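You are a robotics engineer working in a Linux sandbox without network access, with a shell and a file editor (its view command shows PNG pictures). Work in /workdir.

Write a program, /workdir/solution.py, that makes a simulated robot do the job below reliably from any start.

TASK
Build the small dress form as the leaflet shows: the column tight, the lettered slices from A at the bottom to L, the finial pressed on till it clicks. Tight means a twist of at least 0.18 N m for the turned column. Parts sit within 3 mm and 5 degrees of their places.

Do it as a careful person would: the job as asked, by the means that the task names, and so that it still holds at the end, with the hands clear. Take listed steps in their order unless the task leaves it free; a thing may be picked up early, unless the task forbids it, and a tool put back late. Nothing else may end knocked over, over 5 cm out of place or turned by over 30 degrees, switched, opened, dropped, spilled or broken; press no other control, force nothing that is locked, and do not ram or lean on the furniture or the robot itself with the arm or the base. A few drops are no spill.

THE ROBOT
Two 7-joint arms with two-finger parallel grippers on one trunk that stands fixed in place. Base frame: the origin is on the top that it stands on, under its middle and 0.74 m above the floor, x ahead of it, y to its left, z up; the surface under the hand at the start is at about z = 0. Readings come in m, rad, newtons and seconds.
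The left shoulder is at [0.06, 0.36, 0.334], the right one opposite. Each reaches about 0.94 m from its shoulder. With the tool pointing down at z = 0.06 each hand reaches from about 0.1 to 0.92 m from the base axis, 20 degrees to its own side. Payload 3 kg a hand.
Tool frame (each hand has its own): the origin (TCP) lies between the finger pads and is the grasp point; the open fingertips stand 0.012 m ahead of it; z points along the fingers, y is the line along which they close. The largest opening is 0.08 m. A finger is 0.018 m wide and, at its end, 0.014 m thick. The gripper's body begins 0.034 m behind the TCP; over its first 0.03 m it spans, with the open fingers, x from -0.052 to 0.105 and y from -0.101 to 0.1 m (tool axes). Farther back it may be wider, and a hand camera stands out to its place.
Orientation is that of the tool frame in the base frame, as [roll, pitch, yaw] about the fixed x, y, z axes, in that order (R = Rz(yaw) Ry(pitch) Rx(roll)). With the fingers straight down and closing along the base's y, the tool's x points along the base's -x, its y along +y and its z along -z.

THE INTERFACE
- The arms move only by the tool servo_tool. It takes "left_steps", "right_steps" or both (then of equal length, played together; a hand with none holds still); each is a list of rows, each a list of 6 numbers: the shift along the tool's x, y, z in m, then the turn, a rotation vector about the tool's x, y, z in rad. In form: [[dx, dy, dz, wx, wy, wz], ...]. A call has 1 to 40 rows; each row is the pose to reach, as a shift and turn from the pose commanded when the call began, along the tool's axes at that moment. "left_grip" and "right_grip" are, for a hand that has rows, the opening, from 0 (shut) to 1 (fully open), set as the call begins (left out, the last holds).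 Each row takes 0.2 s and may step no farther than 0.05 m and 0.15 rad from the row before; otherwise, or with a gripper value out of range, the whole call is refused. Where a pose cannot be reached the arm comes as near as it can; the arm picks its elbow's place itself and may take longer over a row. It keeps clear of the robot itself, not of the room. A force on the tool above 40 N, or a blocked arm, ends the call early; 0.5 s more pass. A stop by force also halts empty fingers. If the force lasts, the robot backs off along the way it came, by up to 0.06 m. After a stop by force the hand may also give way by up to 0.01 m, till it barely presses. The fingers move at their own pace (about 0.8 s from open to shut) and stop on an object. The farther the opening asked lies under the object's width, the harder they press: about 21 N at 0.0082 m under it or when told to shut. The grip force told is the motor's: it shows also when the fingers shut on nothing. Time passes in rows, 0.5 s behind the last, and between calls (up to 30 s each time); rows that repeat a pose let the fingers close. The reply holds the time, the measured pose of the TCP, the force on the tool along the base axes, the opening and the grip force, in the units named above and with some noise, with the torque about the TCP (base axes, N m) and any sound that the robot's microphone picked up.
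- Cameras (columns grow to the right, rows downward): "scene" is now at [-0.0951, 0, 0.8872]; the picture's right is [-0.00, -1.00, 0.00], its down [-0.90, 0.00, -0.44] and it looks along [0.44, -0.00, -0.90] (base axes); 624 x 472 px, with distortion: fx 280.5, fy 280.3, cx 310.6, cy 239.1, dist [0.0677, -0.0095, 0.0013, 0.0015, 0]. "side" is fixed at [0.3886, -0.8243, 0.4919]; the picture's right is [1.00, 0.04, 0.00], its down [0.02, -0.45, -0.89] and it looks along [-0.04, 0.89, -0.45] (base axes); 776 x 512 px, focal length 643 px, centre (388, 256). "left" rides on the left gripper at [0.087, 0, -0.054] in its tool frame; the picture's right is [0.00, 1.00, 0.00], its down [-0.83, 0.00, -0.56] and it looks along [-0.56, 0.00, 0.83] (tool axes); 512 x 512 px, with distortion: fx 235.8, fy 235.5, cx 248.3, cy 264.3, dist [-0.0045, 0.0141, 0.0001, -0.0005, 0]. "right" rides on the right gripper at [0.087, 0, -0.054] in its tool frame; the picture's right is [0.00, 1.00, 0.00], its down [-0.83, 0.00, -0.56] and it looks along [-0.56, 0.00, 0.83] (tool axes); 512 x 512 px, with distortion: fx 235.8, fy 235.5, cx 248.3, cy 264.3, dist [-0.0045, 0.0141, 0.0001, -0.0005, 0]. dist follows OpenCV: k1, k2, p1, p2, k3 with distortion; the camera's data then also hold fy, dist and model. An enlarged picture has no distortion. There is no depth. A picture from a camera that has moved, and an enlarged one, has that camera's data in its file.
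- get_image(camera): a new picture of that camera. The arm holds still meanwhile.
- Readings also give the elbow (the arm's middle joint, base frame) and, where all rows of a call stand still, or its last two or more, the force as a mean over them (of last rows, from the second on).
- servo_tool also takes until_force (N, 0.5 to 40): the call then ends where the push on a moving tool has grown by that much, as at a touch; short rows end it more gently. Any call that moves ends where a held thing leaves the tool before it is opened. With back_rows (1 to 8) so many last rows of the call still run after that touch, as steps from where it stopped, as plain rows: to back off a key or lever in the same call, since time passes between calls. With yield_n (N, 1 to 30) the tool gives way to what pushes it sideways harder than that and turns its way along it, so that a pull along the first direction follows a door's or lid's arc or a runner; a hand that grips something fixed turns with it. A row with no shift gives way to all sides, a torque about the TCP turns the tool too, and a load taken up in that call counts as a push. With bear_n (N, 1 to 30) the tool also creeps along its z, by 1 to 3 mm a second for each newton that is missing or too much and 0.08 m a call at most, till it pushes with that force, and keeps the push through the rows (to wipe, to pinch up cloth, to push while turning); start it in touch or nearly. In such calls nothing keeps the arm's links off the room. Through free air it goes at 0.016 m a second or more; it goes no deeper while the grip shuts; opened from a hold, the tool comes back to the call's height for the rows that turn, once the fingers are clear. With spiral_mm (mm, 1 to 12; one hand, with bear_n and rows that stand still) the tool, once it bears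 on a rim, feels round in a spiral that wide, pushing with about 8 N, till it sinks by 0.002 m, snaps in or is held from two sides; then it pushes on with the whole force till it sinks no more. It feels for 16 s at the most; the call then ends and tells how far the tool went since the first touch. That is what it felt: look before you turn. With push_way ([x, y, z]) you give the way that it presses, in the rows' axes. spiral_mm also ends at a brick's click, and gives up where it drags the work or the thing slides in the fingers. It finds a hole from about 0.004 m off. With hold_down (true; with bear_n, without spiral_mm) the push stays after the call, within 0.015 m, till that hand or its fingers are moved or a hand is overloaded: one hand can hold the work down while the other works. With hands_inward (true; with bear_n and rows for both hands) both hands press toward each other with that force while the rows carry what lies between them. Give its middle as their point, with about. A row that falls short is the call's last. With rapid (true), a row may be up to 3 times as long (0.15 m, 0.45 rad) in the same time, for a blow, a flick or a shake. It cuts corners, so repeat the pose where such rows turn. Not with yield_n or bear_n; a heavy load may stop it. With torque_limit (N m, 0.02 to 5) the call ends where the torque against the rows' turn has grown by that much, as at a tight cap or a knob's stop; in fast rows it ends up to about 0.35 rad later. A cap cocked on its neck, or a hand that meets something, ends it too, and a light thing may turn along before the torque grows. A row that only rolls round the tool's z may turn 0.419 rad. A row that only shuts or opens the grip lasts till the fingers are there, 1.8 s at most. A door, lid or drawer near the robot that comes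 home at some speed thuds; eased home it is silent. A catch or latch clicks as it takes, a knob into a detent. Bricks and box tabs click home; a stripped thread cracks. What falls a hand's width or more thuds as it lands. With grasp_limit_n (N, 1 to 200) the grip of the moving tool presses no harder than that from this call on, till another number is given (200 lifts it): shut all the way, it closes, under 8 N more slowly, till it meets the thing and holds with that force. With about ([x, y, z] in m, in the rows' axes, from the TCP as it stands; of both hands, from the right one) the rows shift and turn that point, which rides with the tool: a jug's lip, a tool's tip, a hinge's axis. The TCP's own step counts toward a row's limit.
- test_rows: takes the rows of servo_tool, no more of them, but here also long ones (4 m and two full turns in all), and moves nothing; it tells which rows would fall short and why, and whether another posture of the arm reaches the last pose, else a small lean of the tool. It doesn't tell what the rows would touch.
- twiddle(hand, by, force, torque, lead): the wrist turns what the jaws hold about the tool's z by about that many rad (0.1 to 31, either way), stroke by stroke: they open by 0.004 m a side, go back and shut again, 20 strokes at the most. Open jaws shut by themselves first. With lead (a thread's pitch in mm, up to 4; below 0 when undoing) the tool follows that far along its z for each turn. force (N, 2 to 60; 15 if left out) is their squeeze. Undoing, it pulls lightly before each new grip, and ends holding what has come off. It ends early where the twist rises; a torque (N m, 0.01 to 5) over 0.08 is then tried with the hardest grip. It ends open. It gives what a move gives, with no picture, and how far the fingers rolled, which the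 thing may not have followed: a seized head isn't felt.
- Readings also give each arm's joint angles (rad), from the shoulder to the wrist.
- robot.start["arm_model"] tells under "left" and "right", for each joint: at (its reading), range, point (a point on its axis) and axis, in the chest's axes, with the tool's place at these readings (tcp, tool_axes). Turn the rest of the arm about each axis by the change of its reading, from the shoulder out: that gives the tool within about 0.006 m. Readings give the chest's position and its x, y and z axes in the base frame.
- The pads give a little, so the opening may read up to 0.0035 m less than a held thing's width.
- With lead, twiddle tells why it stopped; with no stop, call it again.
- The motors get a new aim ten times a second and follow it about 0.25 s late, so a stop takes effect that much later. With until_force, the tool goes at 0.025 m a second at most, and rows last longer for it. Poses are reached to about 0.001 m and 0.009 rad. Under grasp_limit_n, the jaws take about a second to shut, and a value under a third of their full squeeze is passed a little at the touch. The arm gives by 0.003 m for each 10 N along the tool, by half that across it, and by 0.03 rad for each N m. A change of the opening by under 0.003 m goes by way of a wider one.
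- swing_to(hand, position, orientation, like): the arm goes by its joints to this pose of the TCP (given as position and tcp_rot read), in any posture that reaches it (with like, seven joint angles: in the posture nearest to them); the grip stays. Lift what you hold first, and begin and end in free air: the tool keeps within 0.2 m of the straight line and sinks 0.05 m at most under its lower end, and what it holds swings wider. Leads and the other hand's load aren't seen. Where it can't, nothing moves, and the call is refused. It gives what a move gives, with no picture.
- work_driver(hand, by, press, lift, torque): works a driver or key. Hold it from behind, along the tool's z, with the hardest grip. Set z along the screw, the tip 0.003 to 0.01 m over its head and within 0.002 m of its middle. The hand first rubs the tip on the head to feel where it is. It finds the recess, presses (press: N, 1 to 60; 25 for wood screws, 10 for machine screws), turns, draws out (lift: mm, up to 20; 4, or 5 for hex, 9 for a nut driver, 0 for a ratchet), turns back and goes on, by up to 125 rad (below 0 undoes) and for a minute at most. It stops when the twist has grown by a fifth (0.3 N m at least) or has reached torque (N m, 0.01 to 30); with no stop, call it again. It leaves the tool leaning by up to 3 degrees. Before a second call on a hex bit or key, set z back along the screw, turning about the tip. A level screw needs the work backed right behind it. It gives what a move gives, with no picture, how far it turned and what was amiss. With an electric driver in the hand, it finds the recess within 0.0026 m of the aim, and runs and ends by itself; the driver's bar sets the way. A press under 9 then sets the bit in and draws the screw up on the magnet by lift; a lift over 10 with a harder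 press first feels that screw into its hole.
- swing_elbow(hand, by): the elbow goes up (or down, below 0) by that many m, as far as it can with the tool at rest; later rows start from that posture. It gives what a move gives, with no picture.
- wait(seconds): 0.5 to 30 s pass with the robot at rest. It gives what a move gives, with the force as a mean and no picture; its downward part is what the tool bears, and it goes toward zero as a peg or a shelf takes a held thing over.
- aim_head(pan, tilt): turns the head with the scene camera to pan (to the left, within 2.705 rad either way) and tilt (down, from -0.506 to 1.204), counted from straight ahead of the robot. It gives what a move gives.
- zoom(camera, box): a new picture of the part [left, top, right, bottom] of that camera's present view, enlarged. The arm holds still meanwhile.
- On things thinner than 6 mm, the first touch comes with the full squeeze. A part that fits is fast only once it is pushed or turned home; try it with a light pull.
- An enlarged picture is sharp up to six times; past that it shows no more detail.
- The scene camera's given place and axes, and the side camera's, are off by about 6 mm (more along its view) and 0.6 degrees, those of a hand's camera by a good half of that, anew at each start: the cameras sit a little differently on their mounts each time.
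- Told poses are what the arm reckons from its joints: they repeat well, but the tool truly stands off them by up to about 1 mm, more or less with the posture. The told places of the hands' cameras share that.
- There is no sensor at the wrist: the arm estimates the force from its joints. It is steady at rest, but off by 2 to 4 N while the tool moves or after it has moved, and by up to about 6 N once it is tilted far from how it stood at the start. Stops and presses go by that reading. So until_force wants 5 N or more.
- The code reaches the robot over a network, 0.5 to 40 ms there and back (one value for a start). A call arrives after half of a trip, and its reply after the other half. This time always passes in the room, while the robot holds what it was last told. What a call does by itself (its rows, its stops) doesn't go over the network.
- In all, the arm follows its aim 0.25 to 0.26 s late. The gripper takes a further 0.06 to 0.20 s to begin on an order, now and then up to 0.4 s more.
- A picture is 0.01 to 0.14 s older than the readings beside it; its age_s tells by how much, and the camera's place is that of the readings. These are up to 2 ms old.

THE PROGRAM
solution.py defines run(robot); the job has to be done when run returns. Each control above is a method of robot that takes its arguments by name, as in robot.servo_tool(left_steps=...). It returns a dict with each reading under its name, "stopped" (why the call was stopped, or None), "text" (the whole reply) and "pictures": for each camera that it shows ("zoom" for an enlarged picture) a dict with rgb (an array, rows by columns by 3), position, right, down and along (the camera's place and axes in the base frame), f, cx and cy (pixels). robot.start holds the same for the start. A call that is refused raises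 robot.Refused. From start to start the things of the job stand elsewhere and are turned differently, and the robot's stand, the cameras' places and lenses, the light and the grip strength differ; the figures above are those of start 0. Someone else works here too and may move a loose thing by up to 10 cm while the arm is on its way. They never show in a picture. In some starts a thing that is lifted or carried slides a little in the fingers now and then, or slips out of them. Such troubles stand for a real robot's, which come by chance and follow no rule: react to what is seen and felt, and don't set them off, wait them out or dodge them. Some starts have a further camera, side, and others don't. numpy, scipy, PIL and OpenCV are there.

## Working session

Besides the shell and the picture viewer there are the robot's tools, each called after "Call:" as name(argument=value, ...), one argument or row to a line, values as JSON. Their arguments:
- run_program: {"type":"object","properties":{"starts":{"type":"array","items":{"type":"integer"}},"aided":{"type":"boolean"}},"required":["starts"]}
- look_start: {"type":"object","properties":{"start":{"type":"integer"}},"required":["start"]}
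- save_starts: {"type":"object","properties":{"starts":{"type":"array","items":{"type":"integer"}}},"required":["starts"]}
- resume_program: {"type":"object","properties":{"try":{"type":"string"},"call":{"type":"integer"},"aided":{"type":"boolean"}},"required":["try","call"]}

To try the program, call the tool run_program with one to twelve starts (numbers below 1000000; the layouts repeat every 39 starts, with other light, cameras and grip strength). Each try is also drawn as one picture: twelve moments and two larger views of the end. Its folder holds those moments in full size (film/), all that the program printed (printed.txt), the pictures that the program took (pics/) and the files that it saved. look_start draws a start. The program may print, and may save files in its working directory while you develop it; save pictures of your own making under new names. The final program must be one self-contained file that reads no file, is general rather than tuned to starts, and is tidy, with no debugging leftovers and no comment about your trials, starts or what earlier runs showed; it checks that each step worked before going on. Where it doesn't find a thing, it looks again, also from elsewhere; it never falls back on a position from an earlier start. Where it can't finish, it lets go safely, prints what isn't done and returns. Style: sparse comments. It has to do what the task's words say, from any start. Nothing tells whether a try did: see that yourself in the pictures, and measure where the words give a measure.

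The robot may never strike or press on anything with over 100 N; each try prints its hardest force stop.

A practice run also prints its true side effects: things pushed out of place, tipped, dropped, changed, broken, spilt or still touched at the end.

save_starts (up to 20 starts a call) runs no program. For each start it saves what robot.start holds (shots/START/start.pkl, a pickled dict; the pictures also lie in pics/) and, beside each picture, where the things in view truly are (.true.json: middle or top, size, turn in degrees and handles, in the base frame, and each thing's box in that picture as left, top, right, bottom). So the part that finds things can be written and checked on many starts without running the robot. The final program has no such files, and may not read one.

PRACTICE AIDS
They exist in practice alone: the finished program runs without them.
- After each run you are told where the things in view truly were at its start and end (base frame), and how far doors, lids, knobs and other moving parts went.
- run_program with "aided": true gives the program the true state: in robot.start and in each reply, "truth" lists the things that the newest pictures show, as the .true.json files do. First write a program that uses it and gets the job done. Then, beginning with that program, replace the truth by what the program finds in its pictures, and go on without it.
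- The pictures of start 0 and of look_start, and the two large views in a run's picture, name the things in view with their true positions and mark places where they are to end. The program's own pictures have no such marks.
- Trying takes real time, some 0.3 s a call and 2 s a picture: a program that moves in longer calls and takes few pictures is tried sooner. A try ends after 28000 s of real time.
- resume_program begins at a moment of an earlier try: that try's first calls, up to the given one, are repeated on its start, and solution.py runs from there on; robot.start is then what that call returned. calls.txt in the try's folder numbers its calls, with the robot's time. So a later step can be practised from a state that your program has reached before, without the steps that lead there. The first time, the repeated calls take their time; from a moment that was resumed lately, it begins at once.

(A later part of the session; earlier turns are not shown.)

```bash
cd /workdir && cat src/e_arm.py src/f_room.py
```

```text
# ---------------------------------------------------------------- the arms

DOWN = pose(turn=np.diag([-1.0, 1.0, -1.0]))
CAMERA_PLACE = np.array([0.0866, 0.0, -0.054])
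OPEN = 0.08
TIP = 0.012
UPPER_ARM, FOREARM, KINK, WRIST_OFFSET, TOOL_LENGTH = 0.316, 0.384, 0.0825, 0.088, 0.207


def tool_pose(place, yaw, lean=0.0):
    """Fingers down with the camera behind them; a positive lean lifts the camera's side."""
    return pose(place) @ spin(yaw) @ pose(turn=(0, lean, 0)) @ DOWN


def hand_boxes(opening):
    """Lower and upper corners, in the tool frame, of the blocks that make up the hand."""
    boxes = [((-0.024, -0.102, -0.07), (0.024, 0.102, -0.034)), ((-0.032, -0.102, -0.13), (0.032, 0.102, -0.07)),
             ((-0.054, -0.018, -0.082), (-0.024, 0.018, -0.04)), ((0.032, -0.008, -0.1), (0.078, 0.008, -0.06)),
             ((0.078, -0.015, -0.06), (0.1, 0.015, -0.045)), ((0.078, -0.015, -0.082), (0.112, 0.015, -0.056))]
    half = opening / 2
    for sign in (-1, 1):
        for width, inner, outer, back, front in ((0.009, 0, 0.0145, -0.01, TIP), (0.0105, 0.004, 0.027, -0.034, -0.01)):
            low, high = sorted((sign * (half + inner), sign * (half + outer)))
            boxes.append(((-width, low, back), (width, high, front)))
    return np.array(boxes)


@functools.lru_cache(None)
def hand_points(opening):
    spacings = [0.014] * 6 + [0.008] * 4
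    return np.concatenate([grid(*(np.linspace(a, b, 2 + int((b - a) / gap)) for a, b in zip(low[:2], high[:2])), (low[2], high[2]))
                           for (low, high), gap in zip(hand_boxes(opening), spacings)])


class Camera:
    """Takes enlarged pictures; fix is how the camera truly sits against its told pose."""

    def __init__(self, robot, name):
        self.robot, self.name, self.fix = robot, name, np.eye(4)
        picture = robot.start["pictures"].get(name) or robot.get_image(camera=name)["pictures"][name]
        self.plain = View(picture, self.fix)
        self.bend = picture.get("dist", [0])[0]

    def zoom(self, box):
        reply = self.robot.zoom(camera=self.name, box=[int(b) for b in box])
        return View(reply["pictures"]["zoom"], self.fix)

    def wide(self):
        return self.zoom([0, 0, *self.plain.size])

    def close(self, told, points):
        """A picture that frames these points."""
        local = apply(inv(told @ self.fix), points)
        flat = local[:, :2] / np.maximum(local[:, 2:], 0.01)
        uv = flat * (1 + self.bend * norm(flat)[:, None] ** 2) * self.plain.f + self.plain.centre
        size = np.round(self.plain.size * np.clip(max(np.ptp(uv, axis=0) / self.plain.size), 0.19, 1))
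        corner = np.round(np.clip((uv.min(0) + uv.max(0) - size) / 2, 0, self.plain.size - size))
        return self.zoom([*corner, *(corner + size)])


def turns(axis, angles):
    vectors = np.multiply.outer(angles, np.eye(3)[axis])
    return Rotation.from_rotvec(vectors.reshape(-1, 3)).as_matrix().reshape(vectors.shape + (3,))


def least_step(slopes, error):
    step = (slopes @ np.linalg.solve(slopes.transpose(0, 2, 1) @ slopes + 2e-5 * np.eye(6), error[..., None]))[..., 0]
    return step / np.maximum(1, norm(step) / 0.35)[:, None]


class Limb:
    """The geometry of one arm. Postures are arrays of seven joint angles, one row for each."""
    AXES = (2, 1, 2, 1, 2, 1, 2)
    LINKS = np.array([(0, 0, 0), (0, 0, UPPER_ARM), (KINK, 0, 0), (-KINK, 0, FOREARM), (0, 0, 0),
                      (-WRIST_OFFSET, 0, 0), (0, 0, TOOL_LENGTH)])
    # Spheres that cover the right arm: link, middle from the link's end, radius, in mm.
    SPHERES = np.array([(0, 0, 0, -140, 65), (0, 0, 0, 0, 65), (0, 0, 75, 0, 60), (0, 0, -75, 0, 60), (1, 0, 0, -186, 65),
                        (1, 0, 0, -86, 65), (2, 0, 50, 0, 60), (2, 0, -50, 0, 60), (3, 0, 0, -300, 60), (3, 0, 0, -210, 60),
                        (4, 0, 65, -100, 45), (4, 0, 0, 0, 55), (4, 0, 75, 0, 55), (6, 0, 0, -250, 52), (6, 0, 0, -200, 50),
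                        (6, 0, 0, -140, 48), (6, 0, 0, -72, 42), (6, 0, 68, -72, 42), (6, 0, -68, -72, 42),
                        (6, 94, 0, -64, 25), (6, 0, 0, -15, 35)])
    RADII, WRIST = SPHERES[:, 4] * MM, slice(9, 16)

    def __init__(self, shoulder, ranges):
        self.shoulder, self.ranges = np.array(shoulder), np.array(ranges)
        self.side = np.sign(shoulder[1])
        self.signs = np.where(np.equal(self.AXES, 2), -self.side, 1)
        self.middle_roll, self.tightest = self.ranges[6].mean(), self.ranges[3, 1] - 0.03
        self.parks = np.array([tool_pose(self.shoulder + apply(spin(self.side * bearing), (reach, 0, 0.07)), self.side * bearing)
                               for bearing, reach in ((0.45, 0.4), (0.95, 0.33), (1.4, 0.3), (0, 0.4), (-0.45, 0.43), (-0.9, 0.43))])

    def bearing(self, points):
        return np.arctan2(points[..., 1] - self.shoulder[1], points[..., 0] - self.shoulder[0])

    def links(self, postures):
        """The pose of each link's end; the last is the tool's."""
        frames = np.tile(np.eye(4), (len(postures), 7, 1, 1))
        axes, place = np.eye(3), self.shoulder
        for k, angles in enumerate(np.transpose(postures * self.signs)):
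            axes = axes @ turns(self.AXES[k], angles)
            place = place + axes @ self.LINKS[k]
            frames[:, k, :3, :3], frames[:, k, :3, 3] = axes, place
        return frames

    def upright(self, poses):
        """Postures with the elbow straight up that come near the poses."""
        flange = poses[:, :3, 3] - TOOL_LENGTH * poses[:, :3, 2]
        bearing = self.bearing(flange)
        local = turns(2, -bearing) @ poses[:, :3, :3]
        pitch = np.arctan2(local[:, 0, 2], local[:, 2, 2]) % (2 * np.pi)
        local = turns(1, -pitch) @ local
        roll = self.middle_roll + wrap(self.signs[6] * np.arctan2(local[:, 1, 0], local[:, 0, 0]) - self.middle_roll)
        out = norm(flange[:, :2] - self.shoulder[:2]) + WRIST_OFFSET * np.cos(pitch)
        up = flange[:, 2] - self.shoulder[2] - WRIST_OFFSET * np.sin(pitch)
        a, b, c = np.hypot(UPPER_ARM, KINK), np.hypot(FOREARM, KINK), np.clip(np.hypot(out, up), 0.2, 0.7)
        upper = np.arctan2(out, up) - np.arccos((a * a + c * c - b * b) / (2 * a * c)) - np.arctan(KINK / UPPER_ARM)
        fore = np.arctan2(out, up) + np.arccos((b * b + c * c - a * a) / (2 * b * c)) + np.arctan(KINK / FOREARM)
        # Near the base the elbow bends no farther, so the wrist goes to one side.
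        swivel = 0.6 * (fore - upper > self.tightest) * np.sign(roll - self.middle_roll)
        return np.stack([self.signs[0] * bearing, upper, 0 * c, fore - upper, swivel, pitch - fore, roll - swivel], 1)

    def postures(self, poses, like=None):
        """Postures for the poses, and their strain: zero if easy, one or more if out of reach."""
        poses = np.asarray(poses)
        postures = self.upright(poses) if like is None else np.tile(like, (len(poses), 1))
        for _ in range(20):
            postures[:, 3] = np.minimum(postures[:, 3], self.tightest)
            frames = self.links(postures)
            tool = frames[:, 6]
            error = np.c_[poses[:, :3, 3] - tool[:, :3, 3],
                          0.2 * Rotation.from_matrix(poses[:, :3, :3] @ tool[:, :3, :3].transpose(0, 2, 1)).as_rotvec()]
            if norm(error).max() < 0.3 * MM:
                break
            axes = np.stack([frames[:, k, :3, axis] * self.signs[k] for k, axis in enumerate(self.AXES)], 1)
            pivots = frames[..., :3, 3][:, [0, 0, 1, 2, 3, 4, 5]]
            slopes = np.dstack([np.cross(axes, tool[:, None, :3, 3] - pivots), 0.2 * axes])
            slopes[(postures[:, 3] >= self.tightest) & (least_step(slopes, error)[:, 3] > 0), 3] = 0
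            postures = postures + least_step(slopes, error)
        spare = np.minimum(postures - self.ranges[:, 0], self.ranges[:, 1] - postures) / (0.6, 0.4, 2, 0.05, 2.6, 0.4, 0.5)
        strain = np.max([1.25 * (1 - spare.min(1)), (1.05 - postures[:, 3]) / 0.35, abs(postures[:, 4]) / 1.8], 0)
        return postures, np.where(norm(error) < MM, strain, np.inf)

    def spheres(self, postures):
        frames = self.links(postures)[:, self.SPHERES[:, 0]]
        middles = self.SPHERES[:, 1:4] * (1, -self.side, 1) * MM
        return np.einsum("nkij,kj->nki", frames[..., :3, :3], middles) + frames[..., :3, 3]

    def gaps(self, postures, other, other_postures):
        """For each pair of postures, the gaps between this arm's spheres and the other arm's."""
        distance = norm(self.spheres(postures)[:, None, :, None] - other.spheres(other_postures)[:, None])
        return distance - self.RADII[:, None] - self.RADII

    def room(self, postures, other, other_postures):
        """The room that each posture leaves to the robot itself, with the other arm in the best of its postures."""
        return np.minimum(self.gaps(postures, other, other_postures).min((2, 3)).max(1), self.room_to_self(postures))

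    def room_to_self(self, postures):
        spheres = self.spheres(postures)
        return np.min(norm(spheres[:, 10:, None] - spheres[:, None, :4]) - self.RADII[10:, None] - self.RADII[:4], (1, 2))


class Arm(Limb):
    """One arm with its gripper and camera."""

    def __init__(self, robot, name, readings, sounds):
        model = robot.start["arm_model"][name]
        super().__init__(np.add(readings["chest position"], model["point"][0]), model["range"])
        self.robot, self.name, self.readings, self.sounds = robot, name, readings, sounds
        self.camera = Camera(robot, name)
        self.mount = inv(self.now) @ self.camera.plain.told
        self.aim = self.now
        self.offsets = []
        self.calibrated = False
        self.hold = None

    @property
    def now(self):
        return pose(self.read("position"), Rotation.from_euler("xyz", self.read("tcp_rot")).as_matrix())

    @property
    def posture(self):
        return np.array(self.read("joint angles"))

    @property
    def gap(self):
        return self.read("finger_gap")

    def read(self, reading):
        return self.readings[f"{self.name}_{reading}"]

    def call(self, control, **arguments):
        try:
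            reply = getattr(self.robot, control)(**arguments)
        except self.robot.Refused as refusal:
            self.aim = self.now
            raise NoWay(str(refusal)) from None
        self.readings.update(reply)
        self.sounds.update(re.findall(r"\w+", " ".join(re.findall(r"heard:(.*)", reply["text"]))))
        drift = apart(self.aim, self.now)[1]
        self.aim = between(self.aim, self.now, 0.3) if drift < 0.025 else self.now
        log_reply(self, control, reply)  # DEV
        if self.hold and self.gap < self.hold.width - 0.005:
            name, self.hold = self.hold.name, None
            raise Lost(name, self.now[:3, 3])
        return reply

    def rows(self, poses):
        base = inv(pose(self.now[:3, 3], self.aim[:3, :3]))
        return {f"{self.name}_steps": [np.r_[(base @ T)[:3, 3], rotvec(base @ T)].tolist() for T in poses]}

    def follow(self, poses, opening=None, **options):
        """Plays the poses as rows; gives the last reply."""
        if opening is not None:
            options[f"{self.name}_grip"] = float(np.clip(opening / OPEN, 0, 1))
        for first in range(0, len(poses), 40):
            rows = self.rows(poses[first:first + 40])
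            self.aim = poses[first:first + 40][-1]
            reply = self.call("servo_tool", **rows, **options)
            if reply["stopped"] or apart(self.now, poses[first:first + 40][-1])[0] > 0.004:
                break
        return reply

    def expect(self, reply, goal):
        distance, angle = apart(self.now, goal)
        if reply["stopped"] or distance > 0.006 or angle > 0.04:
            raise Trouble(f"the {self.name} hand was stopped on its way")

    def swing(self, goal, posture):
        self.aim = goal
        self.expect(self.call("swing_to", hand=self.name, position=goal[:3, 3].tolist(), like=posture.tolist(),
                              orientation=Rotation.from_matrix(goal[:3, :3]).as_euler("xyz").tolist()), goal)

    def go(self, *corners, **options):
        starts = (pose(self.now[:3, 3], self.aim[:3, :3]),) + corners
        self.expect(self.follow([T for a, b in zip(starts, corners) for T in straight(a, b)], **options), corners[-1])

    def line(self, goal, step=0.04, **options):
        return self.follow(straight(pose(self.now[:3, 3], self.aim[:3, :3]), goal, step), **options)

    def lift(self, by, step=0.02, **options):
        return self.line(pose(self.now[:3, 3] + (0, 0, by), self.aim[:3, :3]), step, **options)

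    def roll(self, by, step, sink=0.0, **options):
        """Turns the tool about its own axis; gives how far it got."""
        start, before = pose(self.now[:3, 3], self.aim[:3, :3]), self.posture[6]
        shares = np.linspace(0, 1, 2 + int(abs(by) / step))[1:]
        self.follow([start @ shift(z=sink * share) @ spin(by * share) for share in shares], **options)
        roughly = self.signs[6] * (self.posture[6] - before)
        return roughly + wrap(yaw_of(inv(start) @ self.now) - roughly)

    def set_opening(self, opening):
        return self.lift(0, opening=opening)

    def settle(self, goal, point, within):
        """Brings a point that rides with the tool to where it is with the tool at goal."""
        for _ in range(5):
            error = apply(goal, point) - apply(self.now, point)
            if norm(error * (1, 1, 0.5)) < within:
                break
            self.line(pose(self.now[:3, 3] + error, self.aim[:3, :3]))
        return norm((apply(goal, point) - apply(self.now, point))[:2])

    def look(self, points=None):
        view = self.camera.wide() if points is None else self.camera.close(self.now @ self.mount, points)
        self.offsets.append(view.told[:3, 3] - apply(self.now, CAMERA_PLACE))
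        view.told = pose(-np.mean(self.offsets, 0)) @ view.told
        view.T = view.told @ self.camera.fix
        return view

    def hides(self, points, eye, with_load=True):
        """Which of the points the hand, and what it holds, hide from eye."""
        back = inv(self.now)
        start = apply(back, eye)
        rays = apply(back, points) - start + 1e-9
        boxes = hand_boxes(self.gap)[[0, 6, 7, 8, 9]] + np.array([[-0.8], [0.8]]) * MM
        times = (boxes - start)[:, :, None] / rays
        hidden = np.any(times.min(1).max(-1) < np.minimum(times.max(1).min(-1), 1), 0)
        if with_load and self.hold:
            back = inv(self.now @ self.hold.part)
            hidden |= SHAPES[self.hold.name].hides(apply(back, points), apply(back, eye))
        return hidden


def straight(start, goal, step=0.04):
    distance, angle = apart(start, goal)
    count = int(max(1, np.ceil(distance / step), np.ceil(angle / 0.12)))
    return [between(start, goal, k / count) for k in range(1, count + 1)]


# ---------------------------------------------------------------- room to move

Stop = namedtuple("Stop", "pose posture cost")
ROOMY = 0.05
LIFTS = (0, 0.02, 0.04, 0.07, 0.1, 0.14, 0.18, 0.22, 0.26, 0.3, 0.35)
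BENDS = ((), (0.5,), (0.9,), (0.1,), (0.33, 0.67), (0.1, 0.5, 0.9))


class Relief:
    """The height of whatever stands on each cell of the table."""
    CELL, CORNER, SIZE = 4 * MM, np.array([-0.3, -1.1]), (330, 600)
    LEAFLET_SLOPE, LEAFLET_TOP, CLUTTER, WALL = 1.75, 0.275, 0.12, 2.0
    # Farther to the side than this, the arms go only where the table has been seen.
    HALF_WIDTH = 0.74
    BOWL = np.array([(np.sin(a) * np.cos(b), np.sin(a) * np.sin(b), -np.cos(a))
                     for a in (0.6, 1.1, 1.55) for b in np.arange(10) * np.pi / 5 + a])

    def __init__(self, heights):
        self.heights = heights.astype(np.float32)

    @classmethod
    def cells(cls):
        return cls.CORNER + grid(*map(np.arange, cls.SIZE)).reshape(*cls.SIZE, 2) * cls.CELL

    @classmethod
    def robot_itself(cls, limbs):
        xy = cls.cells()
        x, y = np.moveaxis(xy, -1, 0)
        layers = [0.08 * (np.hypot(x, y) < 0.053), 0.112 * ((abs(x + 0.03) < 0.1) & (abs(y) < 0.029)),
                  cls.WALL * ((abs(x + 0.05) < 0.07) & (abs(y) < 0.025))]
        for limb in limbs:
            layers.append(0.14 * (norm(xy - limb.shoulder[:2]) < 0.082))
            layers.append(0.14 * ((x < limb.shoulder[0]) & (abs(y - limb.shoulder[1]) < 0.1)))
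        return np.max(layers, 0)

    @classmethod
    def unknown(cls, limbs):
        beyond = abs(cls.cells()[..., 1]) > cls.HALF_WIDTH
        return cls(np.maximum(cls.robot_itself(limbs), np.where(beyond, cls.WALL, cls.LEAFLET_TOP)))

    @classmethod
    def from_views(cls, sights, limbs):
        """All but the parts: other things as high as the views allow, the leaflets as slopes, the walls.

        Each sight is a view with the parts in it that are to count as bare table."""
        xy = cls.cells()
        views = [view for view, _ in sights]
        masks = [cv2.morphologyEx(is_table(hues(*sight)).astype(np.uint8), cv2.MORPH_OPEN, disc(2)) for sight in sights]
        masks = [cv2.morphologyEx(mask, cv2.MORPH_CLOSE, disc(2)) for mask in masks]

        def clear(z):
            points = np.dstack([xy, np.full(cls.SIZE, z)])
            pixels = [view.project(points) for view in views]
            return np.any([view.shows(uv) & (sample(mask, uv) > 0) for view, mask, uv in zip(views, masks, pixels)], 0)

        _, labels, boxes, _ = cv2.connectedComponentsWithStats(cv2.morphologyEx(clear(0).astype(np.uint8), cv2.MORPH_OPEN, disc(1)))
        free = labels == 1 + boxes[1:, 4].argmax()
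        x, y = np.moveaxis(xy, -1, 0)
        last = ndimage.grey_opening(ndimage.grey_closing(np.max(x * free, 0), 50), 25)
        last = np.where(last > 0.3, last, np.percentile(last[last > 0.3], 20))
        wall = np.maximum(ndimage.maximum_filter(last, 100), last.max() - 0.03) - 0.005
        robot = cls(cls.robot_itself(limbs))
        taken = ~free & (x > 0.06) & (x < last - 0.012) & (robot.widened(0.02).heights == 0)
        taken = cv2.morphologyEx(taken.astype(np.uint8), cv2.MORPH_OPEN, np.ones((2, 2)))
        table = y[0, free.sum(0) * cls.CELL > 0.08]
        beyond = (abs(y) > cls.HALF_WIDTH) & ((y < table.min() + 0.03) | (y > table.max() - 0.03))
        heights = np.where((x > wall) | beyond, cls.WALL, np.clip((x - last) * cls.LEAFLET_SLOPE, 0, cls.LEAFLET_TOP))
        standing = taken > 0
        for z in np.arange(0.01, cls.CLUTTER + MM, 0.01):
            heights = np.maximum(heights, z * standing)
            standing = (cv2.dilate(standing.astype(np.uint8), disc(1)) & cv2.dilate(taken, disc(2)) > 0) & ~clear(z)
        return cls(np.maximum(heights, robot.heights))

    def with_parts(self, parts, margin=0.0):
        heights = self.heights.copy()
        for name, T in parts.items():
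            for band in SHAPES[name].bands:
                points = apply(T, band)
                cells = np.clip(((points[:, :2] - self.CORNER) / self.CELL).round().astype(np.int32), 9, np.array(self.SIZE) - 10)
                low, high = cells.min(0) - 9, cells.max(0) + 10
                stamp = np.zeros(high - low, np.uint8)
                cv2.fillPoly(stamp, [cv2.convexHull((cells - low)[:, ::-1].astype(np.int32))], 1)
                window = heights[low[0]:high[0], low[1]:high[1]]
                np.maximum(window, cv2.dilate(stamp, disc(round(margin / self.CELL))) * points[:, 2].max(), out=window)
        return Relief(heights)

    def widened(self, margin):
        return Relief(cv2.dilate(self.heights, disc(round(margin / self.CELL))))

    def at(self, points):
        i, j = (np.clip(((points[..., k] - self.CORNER[k]) / self.CELL + 0.5).astype(int), 0, self.SIZE[k] - 1) for k in (0, 1))
        return self.heights[i, j]

    def headroom(self, limb, postures, opening, load=None):
        """How far the hand, its load and the wrist could sink in each posture."""
        hand = hand_points(round(opening, 3))
        points = hand if load is None else np.concatenate([hand, load])
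        poses = limb.links(postures)[:, 6]
        wrist = limb.spheres(postures)[:, limb.WRIST, None] + limb.RADII[limb.WRIST, None, None] * self.BOWL
        points = np.hstack([points @ poses[:, :3, :3].transpose(0, 2, 1) + poses[:, None, :3, 3], wrist.reshape(len(poses), -1, 3)])
        floor = self.at(points)
        # The robot keeps its hands well away from the bases of its arms.
        x, y, _ = np.moveaxis(points[:, :len(hand)], -1, 0)
        least = np.where(hand[:, 0] > 0.05, 0.097, 0.102)
        floor[np.nonzero(np.hypot(x - limb.shoulder[0], abs(y) - abs(limb.shoulder[1])) < least)] = 0.16
        return np.min(points[..., 2] - floor, 1)


class Router:
    """Finds ways for one arm, with its load, over the relief and past the other arm."""

    def __init__(self, arm, other, relief):
        self.arm, self.other, self.relief = arm, other, relief
        self.roomy = Relief(np.maximum(np.minimum(relief.widened(0.02).heights, 0.32), relief.widened(0.004).heights))
        self.load = None if arm.hold is None else apply(arm.hold.part, SHAPES[arm.hold.name].points)

    def room(self, postures):
        return np.minimum(self.arm.room(np.atleast_2d(postures), self.other, self.other.posture[None]), ROOMY)

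    def free(self, postures):
        return self.roomy.headroom(self.arm, postures, self.arm.gap, self.load) > 0.012

    def stops_over(self, T, like):
        """Places in free air that a straight line joins to the pose."""
        arm, stops = self.arm, {}
        outward = T[:2, 3] - arm.shoulder[:2]
        easier = unit(outward) * np.sign(0.5 - norm(outward))
        for slant in ((0, 0), 0.4 * easier, easier, (0.7 * np.sign(0.35 - T[0, 3]), 0)):
            poses = np.array([pose(lift * np.r_[slant, 1]) @ T for lift in LIFTS])
            postures, strain = arm.postures(poses, like)
            clear = (self.relief.headroom(arm, postures, arm.gap, self.load) >= 0) | (norm(slant) == 0)
            open_way = np.logical_and.accumulate(np.r_[True, ((strain < 1.25) & clear)[1:]])
            least = np.minimum.accumulate(self.room(postures))
            costs = LIFTS + 0.01 * norm(slant) + 20 * (least[0] - least) + 0.2 * abs(postures[:, 2])
            for k in np.flatnonzero(open_way & self.free(postures)):
                if k not in stops or costs[k] < stops[k].cost:
                    stops[k] = Stop(poses[k], postures[k], costs[k])
        return list(stops.values())

    def swing_cost(self, first, last):
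        postures = np.linspace(first, last, 3 + int(abs(last - first).max() / 0.04))
        places = self.arm.links(postures)[:, 6, :3, 3]
        direct = norm(np.cross(places - places[0], unit(places[-1] - places[0]))).max() < 0.16
        even = places[:, 2].min() > places[[0, -1], 2].min() - 0.04
        if not (direct and even and self.free(postures).all()):
            return np.inf
        rooms = self.room(postures)
        return 20 * (rooms[[0, -1]].min() - rooms.min())

    def via(self, start, end, share):
        arm = self.arm
        T = arm.links((start.posture + share * (end.posture - start.posture))[None])[0, 6]
        T[:3, 3] = np.r_[arm.shoulder[:2] + 0.36 * unit(T[:2, 3] - arm.shoulder[:2]), max(start.pose[2, 3], end.pose[2, 3])]
        postures, strain = arm.postures([T])
        return [Stop(T, postures[0], 0)] if strain[0] < 1 else []

    def route(self, goal):
        """The lowest clear way to goal: straight up or back, a few swings, straight in."""
        starts, ends = self.stops_over(self.arm.now, self.arm.posture), self.stops_over(goal, None)
        ways = [(1.1 * start.cost + end.cost + 0.15 * len(bends), start, end, bends)
                for start, end, bends in itertools.product(starts, ends, BENDS)]
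        lowest, best = np.inf, None
        for cost, start, end, bends in sorted(ways, key=lambda way: way[0]):
            if cost >= lowest:
                break
            stops = [start, *(stop for share in bends for stop in self.via(start, end, share)), end]
            for first, last in zip(stops, stops[1:]):
                cost += self.swing_cost(first.posture, last.posture) if cost < lowest else 0
            if cost < lowest:
                lowest, best = cost, stops
        if best is None:
            raise NoWay(f"the {self.arm.name} hand has no clear way")
        return best
```

```bash
cd /workdir && cat src/g_grips.py src/h_survey.py src/i_plan.py
```

```text
# ---------------------------------------------------------------- grips

# What a grip is good for; one that will do for mounting will also do for carrying.
SLIDE, CARRY, MOUNT = range(3)
# tool is the hand's pose in the part's frame.
Grip = namedtuple("Grip", "tool width opening cost use")
# part is the part's pose in the tool frame.
Hold = namedtuple("Hold", "name part width")
# A place to squeeze, with the fingertips' height over the part's bottom; lengths in mm.
Pinch = namedtuple("Pinch", "middle yaws tip width cost")
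AROUND = np.arange(16) * np.pi / 8
LEANS = (0, 0.2, -0.2, 0.4, -0.4, -0.5, 0.6, -0.7, 0.85, 0.93, 1.0, 1.15)
ROUND_PINCHES = {"collar": [(2, 30, 0)], "column": [(37.5, 27.2, 0), (12, 27.2, 1)], "neck": [(7.5, 24.8, 0), (12, 24.4, 1), (23, 6, 2.5)],
                 "ring": [(1.5, 27, 0)], "finial": [(2, 17, 0), (7, 17, 1), (10.5, 17, 2.5)]}
# Where a toppled round part is taken, in mm from its bottom.
WAISTS = {"collar": 5, "column": 19, "neck": 16.5, "ring": 4, "finial": 14}


def make_grip(tool, width, cost, use):
    return Grip(tool, width * MM, min(width * MM + 0.014, OPEN), cost, use)


def tip_depth(lean):
    return TIP * np.cos(lean) + 0.009 * abs(np.sin(lean))


def tips_at(place, yaw, lean):
    """The tool's pose with the lowest edge of the fingertips at place."""
    ahead = max(TIP * abs(np.sin(lean)) - 0.009 * np.cos(lean), 0)
    return tool_pose(place + apply(spin(yaw), (np.sign(lean) * ahead, 0, tip_depth(lean))), yaw, lean)


def pinches(name):
    shape = SHAPES[name]
    if shape.round:
        return [Pinch((0, 0), AROUND, *pinch) for pinch in ROUND_PINCHES[name]]
    body, top, lengthwise = shape.body, shape.seat / MM + 0.7, (np.pi / 2, -np.pi / 2)
    found = [Pinch((0, (body.back - body.front) / 2), (0, np.pi), tip, body.front + body.back, cost)
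             for tip, cost in ((2, 0), (6.5, 1.5))]
    if body.half <= 35:
        found.append(Pinch((0, 0), lengthwise, 2, 2 * body.half, 1))
    if name == "L":
        return found + [Pinch((0, 0), AROUND, top, 10, 3)]
    return found + [Pinch((0.75, 0), lengthwise, top, 37.4, 3), Pinch((15, 0), AROUND, top, 9, 4), Pinch((-15, 0), AROUND, top, 6, 5)]


@functools.lru_cache(None)
def upright_grips(name):
    return [make_grip(tips_at(np.r_[pinch.middle, pinch.tip] * MM, yaw, lean), pinch.width,
                      pinch.cost + 2 * abs(lean), MOUNT if pinch.cost < 2 else CARRY)
            for pinch in pinches(name) for yaw in pinch.yaws for lean in LEANS]


@functools.lru_cache(None)
def touches(name):
    """Ways to lay both fingertips, or one of them, on a flat part's top."""
    shape, found = SHAPES[name], []
    for yaw, lean, inward, side in itertools.product(AROUND, (0, 0.4, -0.4, -0.6, 0.8, 1.0), (0, 0.65), (0, 1, -1)):
        back = np.sign(lean) * spin(yaw)[:2, 0]
        spot = back * inward * shape.body.profile[-1, 0] / max(shape.body.gauge(back), 1e-6)
        tool = tips_at(np.r_[spot, shape.rim], yaw, lean) @ shift(y=side * (OPEN / 2 + 0.006))
        found.append(Grip(tool, 0, OPEN * abs(side), abs(lean) + inward + 0.5 * abs(side), SLIDE))
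    return found if shape.flat else []


@functools.lru_cache(None)
def toppled_grips(name):
    """Grips for a round part on its side, or a plate on its face."""
    shape, pinch = SHAPES[name], pinches(name)[0]
    found = []
    for yaw, lean in itertools.product((0, np.pi), LEANS):
        height = 0.003 + tip_depth(lean)
        if shape.round:
            place = (WAISTS[name] * MM, 0, max(height - pinch.width * MM / 2, 0))
            tool = pose(turn=(0, -np.pi / 2, 0)) @ tool_pose(place, yaw, lean)
        else:
            tool = pose((0, 0, shape.rim), (0, np.pi, 0)) @ tool_pose((0, pinch.middle[1] * MM, height), yaw, lean)
        slant = tilt_of(tool @ DOWN)
        found.append(make_grip(tool, pinch.width, 2 * slant, MOUNT if slant < 1.15 and not shape.flat else CARRY))
    return found


def grips(name, T):
    """The ways to take a part that lies at T."""
    return toppled_grips(name) if toppled(T) else upright_grips(name)


# ---------------------------------------------------------------- finding things

ON_TABLE = (0.01, 0.01, 0.0005, 0.004, 0.004, 0.3)


def frame_of(name, T, margin):
    """Points that a picture of this part should take in."""
    return (apply(T, SHAPES[name].points)[:, None] + margin * np.r_[np.eye(3), -np.eye(3)]).reshape(-1, 3)


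class Bench:
    """Both arms, and what is known of the table."""

    def __init__(self, robot):
        self.robot = robot
        self.readings, self.sounds = dict(robot.start), set()
        self.arms = [Arm(robot, name, self.readings, self.sounds) for name in HANDS]
        self.head = Camera(robot, "scene")
        self.ground, self.sights = Relief.unknown(self.arms), []
        self.loose, self.built, self.missing = {}, {}, {}
        self.checked = set()

    def lose(self, name, near):
        log("   missing", name)  # DEV
        self.loose.pop(name, None)
        self.checked.discard(name)
        self.missing[name] = np.array(near)

    def other(self, arm):
        return self.arms[arm is self.arms[0]]

    def relief(self, without=(), built=None):
        built = self.built if built is None else built
        relief = self.ground.with_parts({n: T for n, T in {**self.loose, **built}.items() if n not in without})
        return relief.with_parts({n: T for n, T in built.items() if n not in without and n != "foot"}, 0.008)

    def router(self, arm):
        return Router(arm, self.other(arm), self.relief())

    def rise(self, arm, height):
        stops = self.router(arm).stops_over(arm.now, arm.posture)
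        if stops and arm.now[2, 3] < height - 0.01:
            arm.go(min(stops, key=lambda stop: stop.cost + 4 * max(height - stop.pose[2, 3], 0)).pose)
        if abs(arm.posture[2]) > 1:
            arm.call("swing_elbow", hand=arm.name, by=0.3)

    def make_way(self, arm, postures, weights=1.0):
        """Parks the other arm where it leaves most room for these postures."""
        other = self.other(arm)
        gaps = arm.gaps(postures, other, np.r_[[other.posture], other.upright(other.parks)])
        crowding = np.max(norm(np.maximum(0.08 - gaps.min(2), 0)).T * weights, 1)
        for k in np.argsort(crowding.round(3), kind="stable"):
            if crowding[k] > crowding[0] - 0.003:
                return
            with contextlib.suppress(NoWay):
                return self.move(other, other.parks[k - 1])

    def move(self, arm, goal):
        router = self.router(arm)
        stops = router.route(goal)
        if stops[0].pose[2, 3] > arm.now[2, 3] + 0.005:
            arm.go(stops[0].pose)
        for stop in stops[1:]:
            try:
                arm.swing(stop.pose, stop.posture)
            except NoWay:
                log("   refused", show(stop.pose), stop.posture.round(2), router.room(np.linspace(arm.posture, stop.posture, 6)).round(3))  # DEV
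                if router.room(stop.posture)[0] < ROOMY:
                    raise
                # Out of a tight place, rows may get through where a swing does not.
                arm.go(*arm.links(np.linspace(arm.posture, stop.posture, 12)[1:-1])[:, 6], stop.pose)
        if stops[-1].pose[2, 3] > goal[2, 3] + 0.005:
            arm.go(goal)

    def travel(self, arm, goal):
        low = arm.upright(np.array([arm.now, goal]))
        high = arm.upright(np.array([shift(z=max(0.2 - T[2, 3], 0)) @ T for T in (arm.now, goal)]))
        self.make_way(arm, np.r_[low, np.linspace(*low, 12), np.linspace(*high, 12)], np.r_[1, 1, np.full(24, 0.5)])
        self.move(arm, goal)

    def spot(self, arm, view, known):
        """Looks closer at each unexplained patch in a wide view: a list of (name, pose, agreement, view)."""
        todo = [p for p in patches(view, known) if any(may_be(n, p) for n in SHAPES)]
        found = []
        while todo:
            first = min(todo, key=lambda p: p[2][1])[2]
            group = [p for p in todo if abs(p[2][0] - first[0]) < 0.12 and p[2][1] - first[1] < 0.2]
            todo = [p for p in todo if not any(p is q for q in group)]
            close = arm.look(np.concatenate([np.c_[p[2] + circle(0.02 + 0.75 * p[1] ** 0.5), np.full(24, 0.01)] for p in group]))
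            for patch in group:
                fits = identify(close, patch, [n for n in SHAPES if may_be(n, patch)])
                log("   patch", patch[0], round(patch[1] * 1e6), patch[2].round(3), {n: round(f[1], 2) for n, f in fits.items()})  # DEV
                if fits:
                    name = max(fits, key=lambda n: fits[n][1])
                    found.append((name, *fits[name], close))
        return found

    def kit_middle(self):
        """How far to the side the wooden parts lie, as the head sees it."""
        for pan in (None, 0.0, 0.7, -0.7):
            if pan is not None:
                self.robot.aim_head(pan=pan, tilt=1.1)
            sides = [middle[1] for colour, size, middle, _ in patches(self.head.wide(), {}) if colour == "tan" and size > 1e-3]
            if len(sides) >= 3:
                return float(np.median(sides))
        return 0.0

    def overlook(self, x, y):
        """Takes the nearer hand high over this place."""
        arm = self.arms[int(y < 0)]
        row = grid([x], arm.shoulder[1] + np.linspace(-0.6, 0.6, 61))
        sides = row[self.ground.at(row) < Relief.WALL, 1]
        self.travel(arm, tool_pose((x, np.clip(y, sides.min() + 0.16, sides.max() - 0.16), 0.44), 0, 0.4))
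        return arm

    def survey(self):
        for arm in self.arms:
            self.rise(arm, 0.36)
        middle = self.kit_middle()
        # The head's bracket turns with it.
        self.robot.aim_head(pan=0.0, tilt=1.1)
        best, views = {}, []
        for count, (x, side) in enumerate(((0.42, 0), (0.42, 0.3), (0.42, -0.3), (0.5, 0.3), (0.5, -0.3),
                                           (0.34, 0.12), (0.34, -0.12), (0.42, 0.5), (0.42, -0.5))):
            sure = {n: found[0] for n, found in best.items() if found[1] > SURE}
            if count >= 3 and len(sure) == len(SHAPES) or count >= 5 and len(best) == len(SHAPES):
                break
            with contextlib.suppress(NoWay):
                arm = self.overlook(x, middle + side)
                views.append((arm, arm.look()))
                for name, T, agreement, view in self.spot(arm, views[-1][1], sure):
                    if agreement > best.get(name, (T, LIKELY))[1]:
                        best[name] = (T, agreement, view, arm)
                self.loose = {name: found[0] for name, found in best.items()}
                self.ground = Relief.from_views([(view, self.loose) for _, view in views], self.arms)
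            if "foot" in best:
                middle = best["foot"][0][1, 3]
        log("found", {n: round(f[1], 2) for n, f in best.items()})  # DEV
        for arm in self.arms:
            with contextlib.suppress(Trouble):
                self.calibrate(arm)
        for arm, view in views:
            view.T = view.told @ arm.camera.fix
        for name, (T, _, view, arm) in best.items():
            uv = view.project(T[:3, 3])
            corrected = copy.copy(view)
            corrected.T = view.told @ arm.camera.fix
            self.loose[name] = fit(corrected, SHAPES[name], pose(corrected.on_plane(uv, 0), T[:3, :3]), ON_TABLE)[0]
        self.sights = [(view, dict(self.loose)) for _, view in views]
        self.ground = Relief.from_views(self.sights, self.arms)
        for name in self.missing:
            del self.loose[name]
        dump("survey", dict(views=[(v.rgb, v.f, v.centre, v.T) for _, v in views], loose=self.loose, fix=[a.camera.fix for a in self.arms], heights=self.ground.heights, offsets=[a.offsets for a in self.arms]))  # DEV
        if "foot" not in best:
            raise Trouble("the foot is not found")
        if not any(arm.calibrated for arm in self.arms):
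            raise Trouble("the hands' cameras could not be calibrated")
        self.built["foot"] = level(self.loose.pop("foot"))
        for name in set(ORDER) - set(best):
            self.lose(name, self.built["foot"][:3, 3])

    def calibrate(self, arm):
        """Finds how the hand's camera truly sits, from views of one slice from several sides."""
        relief = self.relief().widened(0.02)
        plans = []
        for name in set(self.loose) & set(OVALS):
            place = self.loose[name][:3, 3]
            yaws = arm.bearing(place) + arm.side * (arm.middle_roll + np.array([1.3, 1.3, 0, -1.3]))
            poses = np.array([tool_pose(place + (0, 0, z), yaw) @ shift(x) for yaw, z, x
                              in zip(yaws, (0.24, 0.08, 0.08, 0.08), (0.04, 0, -0.04, 0))])
            postures, strain = arm.postures(poses)
            if relief.headroom(arm, postures, OPEN).min() > 0.005 and strain.max() < 1:
                plans.append((strain.max() + norm(place[:2] - (0.36, 0.5 * arm.shoulder[1])), name, poses))
        for _, name, poses in sorted(plans, key=lambda plan: plan[0])[:4]:
            with contextlib.suppress(NoWay):
                views = []
                for goal in poses:
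                    self.travel(arm, goal)
                    views.append(arm.look(frame_of(name, self.loose[name], 0.016)))
                fix, error = hand_eye(views, SHAPES[name], self.loose[name])
                log("calibrated", arm.name, name, (np.r_[fix[:3, 3], rotvec(fix)] * 1000).round(2), error)  # DEV
                if error < 0.4 * MM:
                    arm.camera.fix, arm.calibrated = fix, True
                    return
                self.lose(name, self.loose[name][:3, 3])
                self.rise(arm, 0.16)
        raise Trouble(f"the {arm.name} camera could not be calibrated")


def hand_eye(views, shape, T):
    """The camera's offset that makes the views agree on one flat-lying part, and the error left."""
    points = shape.body.rings()[1, :-1:8]
    seen = []
    for view in views:
        found = slide(view, shape, T, 0.016, (-0.04, 0, 0.04))[0]
        found, agreement = fit(view, shape, found, (0.02, 0.02, 0.02, 0.02, 0.02, 0.3), reaches=FAR)
        log("   calibration view", round(agreement, 2))  # DEV
        if agreement < LIKELY:
            return np.eye(4), np.inf
        seen.append(apply(inv(view.T) @ found, points))

    def errors(x):
        placed = apply(shift(x[6], x[7]) @ spin(x[8]), points)
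        return np.concatenate([apply(view.told @ pose(x[:3], x[3:6]), p) - placed for view, p in zip(views, seen)]).ravel()

    x = least_squares(lambda x: np.r_[errors(x) / (0.6 * MM), x[:3] / 0.004, x[3:6] / 0.006],
                      np.r_[np.zeros(6), T[:2, 3], yaw_of(T)], x_scale=0.01).x
    return pose(x[:3], x[3:6]), float(np.std(errors(x)))


# ---------------------------------------------------------------- planning

Plan = namedtuple("Plan", "cost name arm grip target use")
NO_PLAN = Plan(np.inf, *[None] * 5)
# The part whose pin another part goes onto, where that is not the part right under it.
PINS = {"column": "foot", "finial": "neck"}
NEIGHBOURHOOD = 0.15


def under(name):
    return (("foot",) + ORDER)[ORDER.index(name)]


class Planner(Bench):
    """Chooses the arm and the grip for each part."""

    def __init__(self, robot):
        super().__init__(robot)
        self.failed = []

    @property
    def ready_arms(self):
        return [arm for arm in self.arms if arm.calibrated]

    def tower(self, name):
        """The parts up to the named one, as they stand or will stand."""
        parts = dict(self.built)
        for n in ORDER[:ORDER.index(name) + 1]:
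            parts.setdefault(n, parts[under(n)] @ shift(z=SHAPES[under(n)].seat))
        return parts

    def efforts(self, arm, poses, openings, relief):
        """How awkward each pose is for this arm; infinite where it cannot be taken from above."""
        poses, other = np.array(poses), self.other(arm)
        openings = np.broadcast_to(openings, len(poses))
        (postures, strain), (raised, raised_strain) = arm.postures(poses), arm.postures(shift(z=0.045) @ poses)
        strain = np.maximum(strain, raised_strain)
        room = np.minimum(*(arm.room(q, other, other.upright(other.parks)) for q in (postures, raised)))
        folded = np.maximum(postures, raised)[:, 3] > arm.tightest - 0.01
        costs = np.where((strain < 1) & (room > 0), strain + folded + np.maximum(2 - room / 0.025, 0), np.inf)
        for margin, penalty in ((0.004, np.inf), (0.008, 0.6), (0.016, 0.3)):
            widened = relief.widened(margin)
            for opening in set(openings[np.isfinite(costs)]):
                rows = np.flatnonzero(np.isfinite(costs) & (openings == opening))
                costs[rows[widened.headroom(arm, postures[rows], opening) < 0]] += penalty
        for failed_arm, T in self.failed:
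            likeness = np.maximum(1 - abs(poses - T).max((1, 2)), 0.3) * (norm(poses[:, :3, 3] - T[:3, 3]) < 0.03)
            costs += 2 * likeness * (failed_arm is arm)
        return costs

    def pick_efforts(self, arm, choice, T, relief):
        return self.efforts(arm, [T @ g.tool for g in choice], [g.opening for g in choice], relief) + [g.cost for g in choice]

    def targets(self, name):
        """The poses that a part may take on the tower, each with a cost."""
        seat = self.tower(name)[name]
        if name in SLICES:
            return [(seat, 0.0)]
        turned = [seat @ spin(yaw) for yaw in AROUND]
        costs = np.zeros(len(turned))
        if name == "hip":
            # The hip plate sets the way that all slices face.
            for arm, height in itertools.product(self.ready_arms, (0.03, 0.18)):
                costs += np.minimum(self.efforts(arm, [T @ tool_pose((0, 0, height), 0) for T in turned], 0.07, self.ground), 3)
            costs = (costs + np.roll(costs, len(costs) // 2)) / 2
        return list(zip(turned, costs - costs.min()))

    def best_move(self, name, targets, use):
        """The easiest way to take a part from where it lies to one of the targets."""
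        relief = self.relief([name])
        there = self.relief([name], {}).with_parts(self.built) if use == MOUNT else relief
        choice = touches(name) if use == SLIDE else [g for g in grips(name, self.loose[name]) if g.use >= use]
        best = NO_PLAN
        for arm in self.ready_arms if choice and targets else ():
            costs = self.pick_efforts(arm, choice, self.loose[name], relief)
            for k in np.argsort(costs)[:8]:
                if costs[k] + min(cost for _, cost in targets) >= best.cost:
                    break
                poses = np.array([T @ choice[k].tool for T in [self.loose[name]] + [T for T, _ in targets]])
                rolls = arm.upright(poses)[:, 6]
                totals = (costs[k] + self.efforts(arm, poses[1:], choice[k].opening, there)
                          + 0.05 * abs(rolls[1:] - rolls[0]) + [cost for _, cost in targets])
                if totals.min() < best.cost:
                    best = Plan(totals.min(), name, arm, choice[k], targets[totals.argmin()][0], use)
        return best

    def resting_places(self, name, near, shun=None):
        """Free places on the table, each with a cost, from which the part can go onto the tower in its turn."""
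        tower = self.tower(name)
        relief = self.relief([name], tower)
        spots = grid(np.arange(0.15, 0.6, 0.015), tower["foot"][1, 3] + np.arange(-0.7, 0.7, 0.015), [0])
        spots = spots[relief.widened(SHAPES[name].radius + 0.012).at(spots) == 0]
        if shun is not None:
            spots = spots[norm(spots - shun) > NEIGHBOURHOOD + 0.02]
        spread = []
        for spot in spots[np.argsort(norm(spots - near))]:
            if len(spread) < 40 and all(norm(spot - s) > 0.04 + 0.1 * norm(spot - near) for s in spread):
                spread.append(spot)
        places = [pose(spot) @ spin(yaw) for spot in spread for yaw in AROUND[::2]]
        grip, costs = upright_grips(name)[0], np.full(len(places), np.inf)
        for arm in self.ready_arms:
            if places and arm.postures([tower[name] @ spin(yaw) @ grip.tool for yaw in (0, np.pi)])[1].min() < 1:
                one = self.efforts(arm, [T @ grip.tool for T in places], grip.opening, relief).reshape(-1, 8)
                both = np.sort([one, np.roll(one, 4, 1)], 0)
                costs = np.minimum(costs, (both[0] + np.minimum(both[1], 1)).ravel())
        places = [(T, cost + norm(T[:3, 3] - near)) for T, cost in zip(places, costs) if np.isfinite(cost)]
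        return sorted(places, key=lambda place: place[1])

    def detour(self, name, shun=None):
        """A move to a better place on the table. A toppled part is let go so that it falls upright."""
        shape, places = SHAPES[name], self.resting_places(name, self.loose[name][:3, 3], shun)
        if toppled(self.loose[name]):
            steepest = np.arctan(2 * shape.radius / shape.seat) - 0.3
            places = [(shape.resting(T[:3, 3] + (0, 0, drop), spin(yaw_of(T)) @ pose(turn=(0, share * steepest, 0))),
                       cost + abs(share) + 60 * drop) for T, cost in places[:32]
                      for share, drop in grid((0, 0.5, -0.5, 0.8, -0.8, 1, -1), (0, 0.012, 0.024) if shape.flat else (0,))]
        return self.best_move(name, places, CARRY)

    def slide_out(self, name):
        """A slide over the table, out of a corner where no grip fits."""
        T, relief = self.loose[name], self.relief([name])
        rim = apply(T, SHAPES[name].body.rings()[0])
        openness = Relief(ndimage.distance_transform_edt(relief.heights < 0.07) * Relief.CELL)
        targets = []
        for yaw in AROUND if lies_flat(T) else ():
            for distance in np.arange(0.01, 0.075, 0.01):
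                move = distance * spin(yaw)[:3, 0]
                if relief.at(rim + move).any():
                    break
                gain = openness.at(T[:3, 3] + move) - openness.at(T[:3, 3])
                if gain > 0.012:
                    targets.append((pose(move) @ T, 30 * (0.07 - gain)))
        return self.best_move(name, targets, SLIDE)

    def plan(self, name):
        """The next move towards getting this part onto the tower."""
        place = self.loose[name][:3, 3]
        if SHAPES[name].round and lies_flat(self.loose[name]):
            self.loose[name] = pose(place) @ spin(self.arms[int(place[1] < 0)].bearing(place))
        plan = self.best_move(name, self.targets(name), MOUNT)
        for other_way, extra in ((self.detour, 2), (self.slide_out, 5)):
            if plan.cost > extra + 0.5:
                other = other_way(name)
                plan = min(plan, other._replace(cost=other.cost + extra), key=lambda p: p.cost)
        return plan

    def make_room(self, name):
        """A move that takes one of this part's neighbours away."""
        place = self.loose[name][:3, 3]
        distances = {n: norm(T[:3, 3] - place) for n, T in self.loose.items() if n != name}
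        for neighbour in sorted(distances, key=lambda n: distances[n] - SHAPES[n].height):
            if distances[neighbour] < NEIGHBOURHOOD and (plan := self.detour(neighbour, place)).arm:
                return plan
        raise NoWay(f"no hand can get at {name}")

    def hemmed_in(self, name):
        """Whether the tower will be in the way of every good grip when this part's turn comes."""
        T = self.loose[name]
        if apart(T, self.built["foot"])[0] > 0.25:
            return False
        now, later = (min(self.pick_efforts(arm, grips(name, T), T, self.relief([name], built)).min() for arm in self.ready_arms)
                      for built in (self.built, self.tower(name)))
        return later > now + 1.5
```

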